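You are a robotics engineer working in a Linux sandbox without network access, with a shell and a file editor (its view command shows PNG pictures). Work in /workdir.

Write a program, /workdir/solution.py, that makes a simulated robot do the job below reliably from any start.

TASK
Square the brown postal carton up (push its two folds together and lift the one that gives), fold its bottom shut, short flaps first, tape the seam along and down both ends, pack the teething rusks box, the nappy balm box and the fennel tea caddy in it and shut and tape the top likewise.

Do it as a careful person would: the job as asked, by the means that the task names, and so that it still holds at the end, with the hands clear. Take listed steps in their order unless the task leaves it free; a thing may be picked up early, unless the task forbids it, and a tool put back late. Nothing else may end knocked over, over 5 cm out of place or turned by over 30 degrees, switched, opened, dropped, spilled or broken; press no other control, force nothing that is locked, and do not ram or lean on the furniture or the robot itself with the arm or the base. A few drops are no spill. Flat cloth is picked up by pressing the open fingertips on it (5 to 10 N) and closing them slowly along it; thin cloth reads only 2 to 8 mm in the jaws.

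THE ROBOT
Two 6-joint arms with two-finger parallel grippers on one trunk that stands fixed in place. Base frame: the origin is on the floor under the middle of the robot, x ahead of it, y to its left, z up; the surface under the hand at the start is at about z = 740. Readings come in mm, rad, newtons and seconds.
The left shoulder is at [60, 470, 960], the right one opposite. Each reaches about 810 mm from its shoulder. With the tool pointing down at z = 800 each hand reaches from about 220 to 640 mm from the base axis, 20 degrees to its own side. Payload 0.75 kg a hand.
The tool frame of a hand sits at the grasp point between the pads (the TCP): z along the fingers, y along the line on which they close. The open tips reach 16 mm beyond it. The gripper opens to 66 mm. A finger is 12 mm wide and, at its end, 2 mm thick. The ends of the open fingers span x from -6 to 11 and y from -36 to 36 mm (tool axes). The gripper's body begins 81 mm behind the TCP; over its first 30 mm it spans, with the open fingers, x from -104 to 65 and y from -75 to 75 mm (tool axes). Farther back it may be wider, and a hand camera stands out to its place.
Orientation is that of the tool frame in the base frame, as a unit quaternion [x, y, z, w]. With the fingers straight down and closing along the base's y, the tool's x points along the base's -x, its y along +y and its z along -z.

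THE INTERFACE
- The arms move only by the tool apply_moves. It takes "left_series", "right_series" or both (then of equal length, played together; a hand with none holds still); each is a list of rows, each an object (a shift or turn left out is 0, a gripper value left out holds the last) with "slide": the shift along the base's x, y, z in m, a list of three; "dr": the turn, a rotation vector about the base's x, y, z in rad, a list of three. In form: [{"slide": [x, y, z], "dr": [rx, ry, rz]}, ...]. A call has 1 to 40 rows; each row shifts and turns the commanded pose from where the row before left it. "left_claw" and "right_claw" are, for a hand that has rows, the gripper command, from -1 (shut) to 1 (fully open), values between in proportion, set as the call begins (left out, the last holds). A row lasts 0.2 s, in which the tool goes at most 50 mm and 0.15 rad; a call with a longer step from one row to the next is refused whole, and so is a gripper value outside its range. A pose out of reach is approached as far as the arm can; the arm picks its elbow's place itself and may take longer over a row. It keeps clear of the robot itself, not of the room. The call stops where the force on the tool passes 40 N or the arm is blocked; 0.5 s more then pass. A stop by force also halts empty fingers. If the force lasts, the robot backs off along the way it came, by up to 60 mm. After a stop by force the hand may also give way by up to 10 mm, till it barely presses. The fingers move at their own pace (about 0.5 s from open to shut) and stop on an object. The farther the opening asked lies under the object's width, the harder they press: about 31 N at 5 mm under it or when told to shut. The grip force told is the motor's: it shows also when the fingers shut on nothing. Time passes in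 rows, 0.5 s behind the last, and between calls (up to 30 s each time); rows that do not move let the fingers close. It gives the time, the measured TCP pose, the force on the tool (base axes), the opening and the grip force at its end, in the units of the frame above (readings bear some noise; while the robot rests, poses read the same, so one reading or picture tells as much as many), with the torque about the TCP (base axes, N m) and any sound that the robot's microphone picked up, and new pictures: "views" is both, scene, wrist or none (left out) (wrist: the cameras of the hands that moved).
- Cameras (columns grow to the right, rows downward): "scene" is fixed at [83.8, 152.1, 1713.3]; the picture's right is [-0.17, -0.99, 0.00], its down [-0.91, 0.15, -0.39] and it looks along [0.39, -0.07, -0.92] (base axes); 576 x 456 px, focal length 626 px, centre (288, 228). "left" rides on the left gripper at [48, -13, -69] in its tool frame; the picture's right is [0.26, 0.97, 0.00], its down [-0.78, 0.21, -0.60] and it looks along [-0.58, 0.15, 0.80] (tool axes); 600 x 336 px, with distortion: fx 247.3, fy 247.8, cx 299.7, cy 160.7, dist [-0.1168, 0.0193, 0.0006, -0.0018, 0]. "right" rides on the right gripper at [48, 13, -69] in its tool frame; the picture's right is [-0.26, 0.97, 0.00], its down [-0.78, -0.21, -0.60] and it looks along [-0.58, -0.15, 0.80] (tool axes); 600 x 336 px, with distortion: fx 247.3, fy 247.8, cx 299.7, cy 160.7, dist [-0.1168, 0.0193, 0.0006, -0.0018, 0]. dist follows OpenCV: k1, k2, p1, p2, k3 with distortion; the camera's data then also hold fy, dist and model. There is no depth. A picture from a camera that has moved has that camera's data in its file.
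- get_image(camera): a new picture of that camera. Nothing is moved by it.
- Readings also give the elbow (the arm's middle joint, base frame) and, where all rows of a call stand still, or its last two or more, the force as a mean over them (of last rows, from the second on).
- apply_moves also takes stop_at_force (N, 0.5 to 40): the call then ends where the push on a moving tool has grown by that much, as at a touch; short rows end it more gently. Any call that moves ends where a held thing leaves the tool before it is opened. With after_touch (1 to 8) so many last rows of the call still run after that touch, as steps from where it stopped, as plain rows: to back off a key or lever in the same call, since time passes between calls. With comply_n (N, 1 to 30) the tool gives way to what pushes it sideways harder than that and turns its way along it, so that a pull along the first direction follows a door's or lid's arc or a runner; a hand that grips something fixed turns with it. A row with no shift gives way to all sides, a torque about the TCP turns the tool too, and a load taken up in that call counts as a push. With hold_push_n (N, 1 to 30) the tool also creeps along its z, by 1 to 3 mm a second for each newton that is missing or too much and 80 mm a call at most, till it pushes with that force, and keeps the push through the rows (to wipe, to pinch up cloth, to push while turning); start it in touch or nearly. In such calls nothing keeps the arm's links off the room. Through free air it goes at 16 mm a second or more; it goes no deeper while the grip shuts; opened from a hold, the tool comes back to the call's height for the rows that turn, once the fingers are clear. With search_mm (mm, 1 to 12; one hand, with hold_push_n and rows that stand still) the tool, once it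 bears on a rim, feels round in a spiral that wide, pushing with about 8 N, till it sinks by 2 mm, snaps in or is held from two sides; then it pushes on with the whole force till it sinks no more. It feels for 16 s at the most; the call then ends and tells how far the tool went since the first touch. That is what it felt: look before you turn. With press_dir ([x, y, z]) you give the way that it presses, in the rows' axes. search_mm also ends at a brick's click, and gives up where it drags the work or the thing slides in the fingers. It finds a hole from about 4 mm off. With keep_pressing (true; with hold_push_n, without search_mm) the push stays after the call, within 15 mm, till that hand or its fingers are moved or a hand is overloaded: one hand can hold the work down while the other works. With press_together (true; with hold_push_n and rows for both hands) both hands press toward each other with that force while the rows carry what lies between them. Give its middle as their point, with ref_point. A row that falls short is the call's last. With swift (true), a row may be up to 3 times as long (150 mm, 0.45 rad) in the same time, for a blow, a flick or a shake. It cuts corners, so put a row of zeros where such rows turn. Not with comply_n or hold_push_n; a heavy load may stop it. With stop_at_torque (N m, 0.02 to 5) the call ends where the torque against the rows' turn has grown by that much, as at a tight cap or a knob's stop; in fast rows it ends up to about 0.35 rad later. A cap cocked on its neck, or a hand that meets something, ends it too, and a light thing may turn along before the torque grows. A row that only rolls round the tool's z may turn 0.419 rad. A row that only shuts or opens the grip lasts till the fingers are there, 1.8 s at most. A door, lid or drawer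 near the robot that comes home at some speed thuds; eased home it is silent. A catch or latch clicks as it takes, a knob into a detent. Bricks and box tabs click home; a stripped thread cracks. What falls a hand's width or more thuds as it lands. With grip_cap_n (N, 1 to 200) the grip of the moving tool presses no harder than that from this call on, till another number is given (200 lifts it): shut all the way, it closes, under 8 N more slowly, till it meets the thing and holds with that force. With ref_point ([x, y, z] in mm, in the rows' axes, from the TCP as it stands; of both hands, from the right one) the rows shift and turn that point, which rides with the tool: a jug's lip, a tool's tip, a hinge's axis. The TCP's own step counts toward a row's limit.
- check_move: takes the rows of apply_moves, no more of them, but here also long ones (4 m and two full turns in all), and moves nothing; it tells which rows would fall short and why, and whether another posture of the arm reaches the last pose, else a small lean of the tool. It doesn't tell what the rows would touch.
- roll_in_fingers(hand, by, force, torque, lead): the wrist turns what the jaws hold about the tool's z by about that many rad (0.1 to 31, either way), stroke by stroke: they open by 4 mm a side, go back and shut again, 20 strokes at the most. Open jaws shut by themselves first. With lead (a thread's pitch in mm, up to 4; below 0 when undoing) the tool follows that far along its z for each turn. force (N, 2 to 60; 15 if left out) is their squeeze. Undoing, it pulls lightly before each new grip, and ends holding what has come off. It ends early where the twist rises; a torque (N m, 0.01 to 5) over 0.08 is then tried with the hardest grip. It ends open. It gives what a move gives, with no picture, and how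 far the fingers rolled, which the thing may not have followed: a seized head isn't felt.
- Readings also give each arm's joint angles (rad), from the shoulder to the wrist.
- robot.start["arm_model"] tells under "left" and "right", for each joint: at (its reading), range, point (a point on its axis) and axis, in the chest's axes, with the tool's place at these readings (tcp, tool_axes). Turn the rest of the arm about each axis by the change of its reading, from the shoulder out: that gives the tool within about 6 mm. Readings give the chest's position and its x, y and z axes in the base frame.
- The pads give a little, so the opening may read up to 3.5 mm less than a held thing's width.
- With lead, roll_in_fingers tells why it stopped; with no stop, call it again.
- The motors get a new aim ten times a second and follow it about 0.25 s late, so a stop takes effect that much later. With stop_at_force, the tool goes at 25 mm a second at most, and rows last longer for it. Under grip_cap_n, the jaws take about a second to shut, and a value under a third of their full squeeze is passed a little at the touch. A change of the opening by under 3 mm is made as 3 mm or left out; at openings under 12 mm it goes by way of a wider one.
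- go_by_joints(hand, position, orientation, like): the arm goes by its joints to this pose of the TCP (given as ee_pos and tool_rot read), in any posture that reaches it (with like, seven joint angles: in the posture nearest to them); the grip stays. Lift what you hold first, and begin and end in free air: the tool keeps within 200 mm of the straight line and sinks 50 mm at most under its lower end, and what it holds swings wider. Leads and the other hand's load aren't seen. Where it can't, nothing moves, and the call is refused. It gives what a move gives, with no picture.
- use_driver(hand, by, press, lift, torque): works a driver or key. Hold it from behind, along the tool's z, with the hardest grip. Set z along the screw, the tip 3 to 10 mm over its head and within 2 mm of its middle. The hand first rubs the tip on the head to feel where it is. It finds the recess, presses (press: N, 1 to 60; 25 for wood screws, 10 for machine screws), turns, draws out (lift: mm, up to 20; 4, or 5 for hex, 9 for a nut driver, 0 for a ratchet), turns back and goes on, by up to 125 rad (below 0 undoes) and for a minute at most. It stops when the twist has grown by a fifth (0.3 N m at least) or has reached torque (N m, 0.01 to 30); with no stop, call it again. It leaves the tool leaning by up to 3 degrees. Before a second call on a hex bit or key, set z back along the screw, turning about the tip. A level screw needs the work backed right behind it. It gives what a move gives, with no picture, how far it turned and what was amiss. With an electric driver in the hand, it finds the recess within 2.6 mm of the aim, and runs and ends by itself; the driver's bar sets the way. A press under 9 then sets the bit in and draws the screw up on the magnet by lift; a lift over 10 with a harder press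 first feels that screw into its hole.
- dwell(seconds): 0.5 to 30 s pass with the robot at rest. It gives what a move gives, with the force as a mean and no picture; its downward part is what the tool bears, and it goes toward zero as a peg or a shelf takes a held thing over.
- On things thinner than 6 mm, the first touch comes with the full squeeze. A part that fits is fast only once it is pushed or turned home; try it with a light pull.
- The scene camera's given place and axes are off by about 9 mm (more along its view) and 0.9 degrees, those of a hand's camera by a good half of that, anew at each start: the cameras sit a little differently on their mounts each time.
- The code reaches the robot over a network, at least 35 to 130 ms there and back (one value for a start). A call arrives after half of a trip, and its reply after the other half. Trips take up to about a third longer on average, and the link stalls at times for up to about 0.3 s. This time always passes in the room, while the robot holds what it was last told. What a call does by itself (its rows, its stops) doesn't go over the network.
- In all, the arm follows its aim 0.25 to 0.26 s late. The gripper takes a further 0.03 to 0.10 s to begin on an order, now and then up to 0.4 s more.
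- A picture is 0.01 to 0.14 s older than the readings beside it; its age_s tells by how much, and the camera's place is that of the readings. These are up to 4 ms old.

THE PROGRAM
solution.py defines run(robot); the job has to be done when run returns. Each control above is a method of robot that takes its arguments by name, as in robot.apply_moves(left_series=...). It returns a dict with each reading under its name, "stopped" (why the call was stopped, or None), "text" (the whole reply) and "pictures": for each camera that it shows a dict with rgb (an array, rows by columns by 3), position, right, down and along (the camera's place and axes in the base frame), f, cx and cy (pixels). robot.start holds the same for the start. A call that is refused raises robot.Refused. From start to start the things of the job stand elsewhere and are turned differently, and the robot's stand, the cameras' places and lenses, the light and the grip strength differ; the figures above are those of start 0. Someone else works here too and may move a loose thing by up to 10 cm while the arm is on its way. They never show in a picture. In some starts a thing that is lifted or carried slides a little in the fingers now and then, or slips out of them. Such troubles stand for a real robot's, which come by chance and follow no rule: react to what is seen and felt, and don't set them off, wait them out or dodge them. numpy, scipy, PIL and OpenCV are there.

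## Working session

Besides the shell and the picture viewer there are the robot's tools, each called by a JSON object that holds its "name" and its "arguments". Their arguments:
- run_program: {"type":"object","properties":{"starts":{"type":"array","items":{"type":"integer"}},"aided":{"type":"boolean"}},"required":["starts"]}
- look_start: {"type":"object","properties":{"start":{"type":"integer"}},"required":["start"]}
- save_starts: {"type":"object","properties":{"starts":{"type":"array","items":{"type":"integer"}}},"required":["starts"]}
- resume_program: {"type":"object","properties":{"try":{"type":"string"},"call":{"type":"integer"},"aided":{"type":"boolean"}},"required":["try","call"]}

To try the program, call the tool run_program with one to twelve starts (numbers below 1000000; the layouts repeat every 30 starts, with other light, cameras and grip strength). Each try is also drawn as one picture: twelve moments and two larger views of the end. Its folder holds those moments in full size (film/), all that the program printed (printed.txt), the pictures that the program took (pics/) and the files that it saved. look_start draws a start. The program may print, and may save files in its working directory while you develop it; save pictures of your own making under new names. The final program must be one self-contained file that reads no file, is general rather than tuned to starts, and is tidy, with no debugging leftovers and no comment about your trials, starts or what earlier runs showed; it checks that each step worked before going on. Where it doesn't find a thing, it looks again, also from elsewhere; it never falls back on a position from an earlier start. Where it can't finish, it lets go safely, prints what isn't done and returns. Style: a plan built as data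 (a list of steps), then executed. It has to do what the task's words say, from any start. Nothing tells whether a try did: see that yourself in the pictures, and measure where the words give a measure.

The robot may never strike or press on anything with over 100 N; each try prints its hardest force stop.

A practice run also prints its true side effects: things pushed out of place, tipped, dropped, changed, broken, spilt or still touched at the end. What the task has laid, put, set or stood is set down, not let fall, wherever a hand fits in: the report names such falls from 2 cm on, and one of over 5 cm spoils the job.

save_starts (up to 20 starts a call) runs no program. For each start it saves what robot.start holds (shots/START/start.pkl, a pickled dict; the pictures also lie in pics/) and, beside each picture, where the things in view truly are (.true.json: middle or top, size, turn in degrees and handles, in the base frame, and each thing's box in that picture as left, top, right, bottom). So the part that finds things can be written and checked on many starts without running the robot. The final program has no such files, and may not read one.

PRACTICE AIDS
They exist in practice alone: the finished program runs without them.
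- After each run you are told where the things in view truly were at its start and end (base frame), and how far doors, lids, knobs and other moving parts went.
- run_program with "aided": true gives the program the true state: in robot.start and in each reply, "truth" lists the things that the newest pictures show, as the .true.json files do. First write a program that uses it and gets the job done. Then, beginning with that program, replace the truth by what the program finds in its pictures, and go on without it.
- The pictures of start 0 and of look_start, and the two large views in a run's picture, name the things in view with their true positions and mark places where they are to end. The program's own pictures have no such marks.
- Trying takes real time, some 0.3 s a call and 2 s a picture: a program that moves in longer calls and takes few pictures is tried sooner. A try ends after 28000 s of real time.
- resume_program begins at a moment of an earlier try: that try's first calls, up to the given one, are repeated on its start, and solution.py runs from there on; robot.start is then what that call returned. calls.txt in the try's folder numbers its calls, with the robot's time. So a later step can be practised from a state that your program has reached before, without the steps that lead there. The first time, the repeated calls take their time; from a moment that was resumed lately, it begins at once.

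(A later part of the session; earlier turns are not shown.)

View /workdir/pics/a.png

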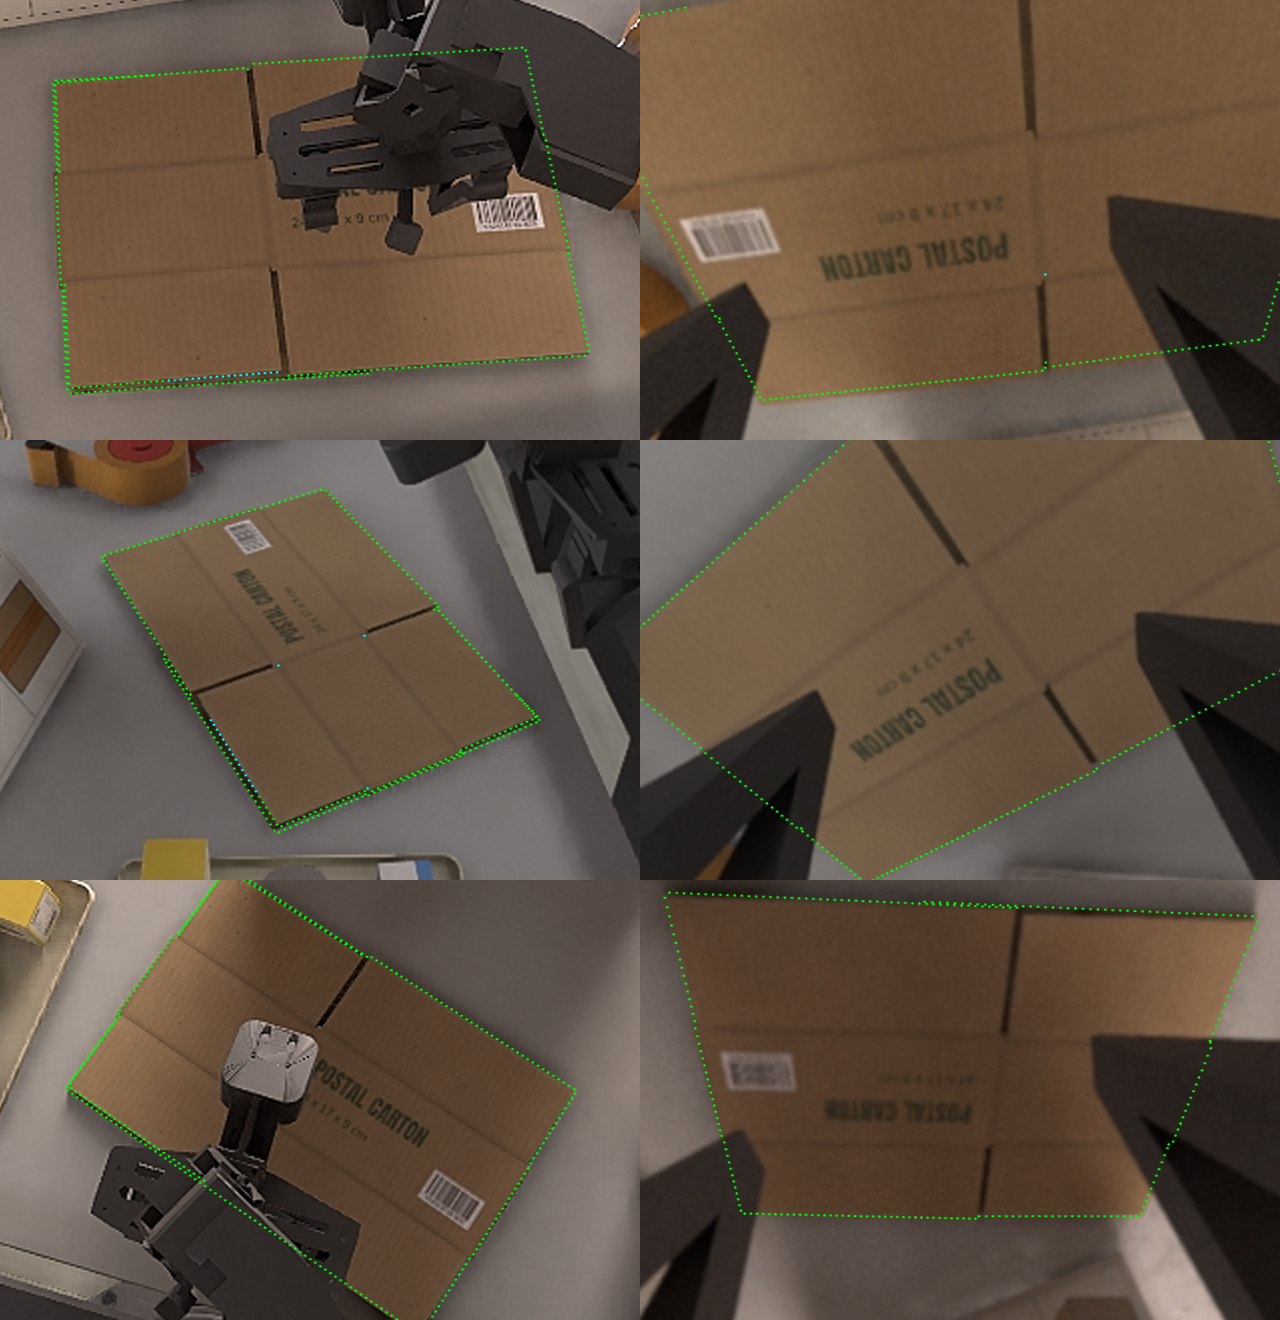

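```bash
cd /workdir; ls; ls dev; wc -l dev/*.py
```

```text
__pycache__
dev
pics
runs
shots
solution.py
start0
FILES
L
LS
R
S
build.sh
cfg.py
dry.py
e1.py
e2.py
e3.py
e4.py
e5.py
fitj.py
fitk.py
fl.py
fo.py
fo_old.py
gaps.py
geo.py
gun.py
ld.py
lib0.py
lib1.py
m.py
pk.py
plot.py
see.py
sheet.py
sq.py
sq_old.py
st.py
tc.py
tp.py
vt.py
    1 dev/cfg.py
   27 dev/dry.py
    8 dev/e1.py
   26 dev/e2.py
   28 dev/e3.py
   37 dev/e4.py
   25 dev/e5.py
   32 dev/fitj.py
   24 dev/fitk.py
   38 dev/fl.py
   63 dev/fo.py
   38 dev/fo_old.py
   16 dev/gaps.py
   36 dev/geo.py
   22 dev/gun.py
    8 dev/ld.py
  119 dev/lib0.py
  165 dev/lib1.py
   17 dev/m.py
   22 dev/pk.py
   12 dev/plot.py
  128 dev/see.py
   16 dev/sheet.py
   69 dev/sq.py
   49 dev/sq_old.py
   20 dev/st.py
   49 dev/tc.py
   51 dev/tp.py
   14 dev/vt.py
 1160 total
```

```bash
cd /workdir/dev; cat lib1.py; cat m.py
```

```text
import numpy as np, cv2, json, time, pickle
from scipy.spatial.transform import Rotation as Rot
np.set_printoptions(precision=1, suppress=True, linewidth=200)
A = lambda *v: np.array(v, float)
def unit(v):
    v = np.asarray(v, float); return v / np.linalg.norm(v)
def rot(axis, deg): return Rot.from_rotvec(unit(axis) * np.radians(deg)).as_matrix()
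X, Y, Z = np.eye(3)
DOWN = np.diag([-1., 1., -1.])
def frame(z, y):
    z = unit(z); y = unit(np.asarray(y, float) - z * np.dot(y, z)); return np.column_stack([np.cross(y, z), y, z])
def framex(z, x):
    z = unit(z); x = unit(np.asarray(x, float) - z * np.dot(x, z)); return np.column_stack([x, np.cross(z, x), z])
def rv(R): return Rot.from_matrix(R).as_rotvec()
def RV(v): return Rot.from_rotvec(v).as_matrix()
def Ry(a): c, s = np.cos(a), np.sin(a); return np.array([[c, 0, s], [0, 1, 0], [-s, 0, c]])
def Rz(a): c, s = np.cos(a), np.sin(a); return np.array([[c, -s, 0], [s, c, 0], [0, 0, 1]])
sind = lambda a: np.sin(np.radians(a)); cosd = lambda a: np.cos(np.radians(a))
SG = {'left': -1, 'right': 1}
LIM = np.array([[-3.05, 3.05], [-1.81, 1.22], [0.035, 3.1], [-3.05, 3.05], [-1.83, 2.19], [-3.05, 3.05]])
def fk(h, q, full=False):
    s = SG[h]; S = A(60, -470 * s, 960); R1 = Rz(s * q[0])
    E = S + R1 @ Ry(q[1]) @ A(59.55, 0, 300); R3 = R1 @ Ry(q[1] + q[2]); W = E + R3 @ A(0, 0, 300)
    R4 = R3 @ Rz(s * q[3]); R = R4 @ Ry(q[4]) @ Rz(s * q[5]); p = W + R @ A(0, 0, 199.7)
    if not full: return p, R
    ax = [s * Z, R1[:, 1], R1[:, 1], s * R3[:, 2], R4[:, 1], s * R[:, 2]]; pt = [S, S, E, W, W, W]
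    J = np.array([np.r_[np.cross(a, p - o) / 1000, a] for a, o in zip(ax, pt)]).T
    return p, R, J, E, W
def ik(h, p, R, near=None):
    s = SG[h]; d = np.asarray(p) - R @ A(0, 0, 199.7) - A(60, -470 * s, 960)
    q1 = np.arctan2(d[1], d[0]); r = np.hypot(d[0], d[1]); D = np.hypot(r, d[2]); a, b = 305.85, 300.
    c = (D * D - a * a - b * b) / (2 * a * b)
    if abs(c) > 1: return None
    e = np.arccos(c); t = np.arctan2(r, d[2]) - np.arctan2(b * np.sin(e), a + b * c)
    q2 = t - 0.196; q3 = e + 0.196
    M = (Rz(q1) @ Ry(q2 + q3)).T @ R
    q5 = np.arccos(np.clip(M[2, 2], -1, 1)); q4 = np.arctan2(M[1, 2], M[0, 2]); q6 = np.arctan2(M[2, 1], -M[2, 0])
    sols = [A(s * q1, q2, q3, s * q4, q5, s * q6), A(s * q1, q2, q3, s * (q4 + np.pi), -q5, s * (q6 + np.pi))]
    ref = np.zeros(6) if near is None else near
    for q in sols: q[[3, 5]] = ref[[3, 5]] + (q[[3, 5]] - ref[[3, 5]] + np.pi) % (2 * np.pi) - np.pi
    return min(sols, key=lambda q: np.abs(q - ref)[3:].sum())
LOG = []
def log(*a):
    with open('log.txt', 'a') as f: f.write(' '.join(' '.join(str(x) for x in a).split()).replace('[ ', '[') + '\n')
LAG = np.radians([0.16, 0.55, 0.38, 0.17, 0.14, 0.15])
STIFF = A(80, 220, 180, 25, 40, 15)
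LAG0 = np.radians([.13, .25, .23, .2, .15, .17]); LAG1 = A(0, .5, .3, 0, 0, .2)
def sag(h, q):
    p, R, J, E, W = fk(h, q, True); S = A(60, -470 * SG[h], 960)
    g = lambda c, o, j: np.cross(c - o, Z) @ J[3:, j] / 1000
    return np.radians([0, 1.1 * g(E, S, 1) + 1.2 * g(W, S, 1) + 0.5 * g(p, S, 1), 0.4 * g(W, E, 2) + 1.2 * g(p, E, 2), 2.2 * g(p, W, 3), 1.2 * g(p, W, 4), 0])
def load(h, q, F, at=np.zeros(3)):
    p, R, J = fk(h, q, True)[:3]; return J.T @ np.r_[F, np.cross(R @ at, F) / 1000] / STIFF
class Bot:
    def __init__(s, robot):
        s.r = robot; s.last = robot.start; s.n = 0; s.cmd = {}; s.aim = {}; s.way = {}; s.F = {}; s.carry = {h: np.zeros(3) for h in SG}
        s.com = {h: np.zeros(3) for h in SG}; s.pt = {h: np.zeros(3) for h in SG}; s.mem = {}
        for h in SG:
            s.cmd[h] = s.pose(h); s.way[h] = np.zeros(6); s.F[h] = np.zeros(3); s.aim[h] = s.servo(h, ik(h, *s.pose(h), s.q(h)))
        if 'STATE' in globals(): s.__dict__.update(pickle.loads(STATE))
        s.keep()
    def keep(s):
        with open('states.pkl', 'ab') as f: pickle.dump({'bot': pickle.dumps({k: getattr(s, k) for k in ('cmd', 'aim', 'way', 'F', 'carry', 'com', 'pt', 'mem')}), **{k: v for k, v in s.last.items() if k not in ('pictures', 'text')}}, f)
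    def pose(s, h):
        return np.array(s.last[h + '_ee_pos'], float), Rot.from_quat(s.last[h + '_tool_rot']).as_matrix()
    def q(s, h): return np.delete(A(*s.last[h + '_joint angles']), 2)
    def servo(s, h, q, push=0):
        give = sag(h, q) + load(h, q, s.carry[h], s.com[h]) + push
        return fk(h, q + give + (LAG0 + LAG1 * np.abs(give)) * s.way[h])
    def nudge(s, h, d, gain=.7):
        s.aim[h] = (s.aim[h][0] + gain * d * (d @ (s.pose(h)[0] - s.cmd[h][0])), s.aim[h][1])
    def sync(s, h, gain=0.7):
        (p, R), (pc, Rc), (pa, Ra) = s.pose(h), s.cmd[h], s.aim[h]
        s.aim[h] = (pa + gain * (p - pc), RV(gain * rv(R @ Rc.T)) @ Ra)
    def go(s, left=None, right=None, v=30., w=0.11, tail=0, tag='', free='', fr=3., **kw):
        T = {h: t for h, t in (('left', left), ('right', right)) if t is not None}
        T = {h: (t if isinstance(t, list) else [t]) for h, t in T.items()}
        rows = {h: [] for h in T}; cm = {h: [] for h in T}; start = dict(s.cmd); Fs = dict(s.F)
        for k in range(max(len(t) for t in T.values())):
            d = {}; P0 = dict(s.cmd); F0 = dict(s.F)
            for h in T:
                p0, R0 = s.cmd[h]
                p1, R1, *F = T[h][min(k, len(T[h]) - 1)]; s.F[h] = np.array(F[0], float) if F else np.zeros(3)
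                p1 = p0 if p1 is None else np.array(p1, float); R1 = R0 if R1 is None else R1
                d[h] = (p1 - p0, rv(R1 @ R0.T)); s.cmd[h] = (p1, R1)
            n = int(np.ceil(max(max(np.linalg.norm(a) / v, np.linalg.norm(b) / w, np.linalg.norm(s.F[h] - F0[h]) / fr, 1) for h, (a, b) in d.items())))
            for h in T:
                cm[h] += [(P0[h][0] + d[h][0] * i / n, RV(d[h][1] * i / n) @ P0[h][1], F0[h] + (s.F[h] - F0[h]) * i / n) for i in range(1, n + 1)]
        for h in T:
            q = ik(h, *start[h], s.q(h)); bad = False
            if q is None: q = s.q(h)
            qt = q + load(h, q, Fs[h], s.pt[h])
            for p, R, F in cm[h] + cm[h][-1:] * tail:
                q1 = ik(h, p, R, q)
                if q1 is None: log('!! reach', tag, h, p); raise RuntimeError('reach ' + tag)
                if not bad and ((q1 < LIM[:, 0]).any() or (q1 > LIM[:, 1]).any() or np.abs(q1 - q).max() > 0.5): log('!! joints', tag, h, p, np.degrees(q), np.degrees(q1)); bad = True
                q = q1; q1 = q + load(h, q, F, s.pt[h]); s.way[h] = np.clip(s.way[h] + (q1 - qt) / np.radians(0.15), -1, 1); qt = q1
                pa, Ra = s.servo(h, q, qt - q)
                dp, dr = pa - s.aim[h][0], rv(Ra @ s.aim[h][1].T)
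                dp = np.round(dp * min(1, 49 / (np.linalg.norm(dp) + 1e-9)), 1); dr = np.round(dr * min(1, 0.147 / (np.linalg.norm(dr) + 1e-9)), 3)
                s.aim[h] = (s.aim[h][0] + dp, RV(dr) @ s.aim[h][1])
                rows[h].append({'slide': list(np.round(dp / 1000, 4)), 'dr': list(dr)})
        n = len(rows[h]); views = kw.pop('views', None)
        for i in range(0, n, 40):
            k2 = dict(kw)
            if views and i + 40 >= n: k2['views'] = views
            if hasattr(type(s.r), 'dry'): s.r.dry(s, T, cm); s.n += 1; continue
            s.last = s.r.apply_moves(**{h + '_series': rows[h][i:i + 40] for h in T}, **k2); s.n += 1
            if s.last['stopped']:
                log('STOP', s.last['stopped']); s.mem['stops'] = s.mem.get('stops', 0) + 1
                if s.mem['stops'] > 2: raise RuntimeError('stops')
                break
        for k in s.last:
            if not any(w in k for w in ('left', 'right', 'chest', 'text', 'time_s', 'stopped', 'truth', 'pictures', 'stops', 'arm_model', 'heard')) or 'short' in k: log('  >>', k, s.last[k])
        for h in T:
            s.show(h, tag)
            if not s.last['stopped'] and h[0] in free: s.sync(h)
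        if s.last['stopped']:
            for h in SG: s.aim[h] = s.cmd[h] = s.pose(h); s.F[h] = np.zeros(3)
        s.keep(); return s.last
    def swing(s, left=None, right=None, **kw):
        T = {}
        for h, t in (('left', left), ('right', right)):
            if t is not None:
                q0 = ik(h, *s.cmd[h], s.q(h)); q1 = ik(h, *t[:2], A(0, 0, 0, 0, 1.5, 0))
                if q1[4] < 0: q1 = ik(h, *t[:2], q1 + A(0, 0, 0, np.pi, 0, np.pi))
                q1[3:] = (q1[3:] + np.pi) % (2 * np.pi) - np.pi; T[h] = (q0, q1)
        n = 2 + int(max(np.abs(a - c).max() for a, c in T.values()) / .2)
        return s.go(**{h: [fk(h, a + (c - a) * t) for t in np.linspace(0, 1, n)[1:]] for h, (a, c) in T.items()}, **kw)
    def show(s, h, tag=''):
        p, R = s.pose(h)
        if not getattr(s, 'quiet', 0): log(s.n, tag, h[0], p.round().astype(int), 'e', p - s.cmd[h][0], '%.1f' % np.degrees(np.linalg.norm(rv(R @ s.cmd[h][1].T))), 'F', A(*s.last[h + '_force']).round().astype(int), *(('w', s.last[h + '_grip_width'], 'q', np.degrees(s.q(h)).round().astype(int)) if getattr(s, 'more', 0) else ()))
    def truth(s, old=1):
        T = {t['name'].replace('brown postal carton', 'c'): t for t in s.last['truth']}
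        M = s.mem.setdefault('T', {}); M.update({k: t for k, t in T.items() if k[:2] != 'c '})
        return {**M, **T} if old else T
    def carton(s):
        T = s.truth(0); P, Q, D, E = [], [], [], []
        for k, sg in (('c left wall', 0), ('c right wall', 0), ('c back wall', 1)):
            if k in T: s.th = 180 - T[k]['now'] if sg else T[k]['now']
        th = getattr(s, 'th', 90); d = A(cosd(th), 0, sind(th))
        mid = dict(front=-86.75 * d, back=86.75 * d, left=-121.75 * X, right=121.75 * X); ax = dict(front=-X, back=X, left=d, right=-d); s.flaps = {}
        for k, t in T.items():
            w = k.split()
            if k == 'c': P.append(mid['front']); Q.append(t['centre'])
            elif w[0] == 'c' and w[-1] == 'wall': P.append(mid[w[1]]); Q.append(t['centre'])
            elif w[0] == 'c' and w[-1] == 'flap':
                e = 1 if w[2] == 'top' else -1; s.flaps[w[1][0] + w[2][0]] = t['now']
                P.append(mid[w[1]] + e * Y * (47 if w[1] in ('left', 'right') else 50.5)); Q.append(t['pivot']); D.append(-e * ax[w[1]] * 60); E.append(A(*t['axis']) * 60)
        if len(P) < 2 or not D: return None
        P, Q = np.array(P), np.array(Q); R = Rot.align_vectors(np.r_[Q - Q.mean(0), E], np.r_[P - P.mean(0), D])[0].as_matrix()
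        return Q.mean(0) - R @ P.mean(0), R
    def state(s):
        c = s.carton()
        if c is None: return log('    carton unseen')
        G, R = c; k = np.argmax(np.abs(R[2])); up = R[:, k] * np.sign(R[2, k])
        log('    carton', G.round().astype(int), 'yaw %.1f' % np.degrees(np.arctan2(R[1, 0], R[0, 0])), 'up', '-+'[int(R[2, k] > 0)] + 'uvw'[k], np.degrees(up[:2]), 'th %.0f' % s.th, ' '.join('%s:%.0f' % kv for kv in sorted(s.flaps.items()) if abs(kv[1]) > 1.5))
def look(hand, eye, target, up=Z):
    sg = 1 if hand == 'right' else -1
    C = np.column_stack([A(-0.26 * sg, 0.97, 0), A(-0.78, -0.21 * sg, -0.6), A(-0.58, -0.15 * sg, 0.8)])
    u, _, vt = np.linalg.svd(C); C = u @ vt
    al = unit(np.asarray(target, float) - eye); dn = unit(-np.asarray(up, float) + al * np.dot(up, al))
    R = np.column_stack([np.cross(dn, al), dn, al]) @ C.T
    return np.asarray(eye, float) - R @ A(48, 13 * sg, -69), R
def tip(p, R, *F): return (np.asarray(p, float) - R @ A(0, 0, 16), R, *F)
def away(b): b.truth(); b.swing(left=(A(250, 400, 1050), DOWN), right=(A(300, -400, 1000), DOWN), free='lr', views='scene'); b.truth()
def seal(b):
    hold(b, -70); b.swing(right=(A(330, -400, 980), DOWN), views='both'); g = b.truth()['red tape gun']; b.mem.pop('gun', None); log(g)
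    pick_gun(b, g); tape(b); unhold2(b); put_gun(b, g)
QUICK = 0
def check(b, name):
    if name in ('square', 'stand', 'spread', 'shorts', 'yaw', 'longs') and b.th < 70: raise RuntimeError('not square')
def run(robot):
    b = Bot(robot)
    steps = [away, drag, square, stand, spread, shorts, yaw, longs, seal, tipover, upend, away, *[lambda b, g=g: pack(b, *g) for g in GOODS],
             lambda b: shift(b, A(358, -55, 0), -25), topshorts, shift, toplongs, letgo, seal, inspect]
    for i, f in enumerate(steps):
        if i >= b.mem.get('step', 0): b.mem['step'] = i; b.keep(); log('=====', i, f.__name__, b.last['time_s']); f(b); check(b, f.__name__)
_run = run
def run(robot):
    try: _run(robot)
    except RuntimeError as e: log('FAILED', e)
```

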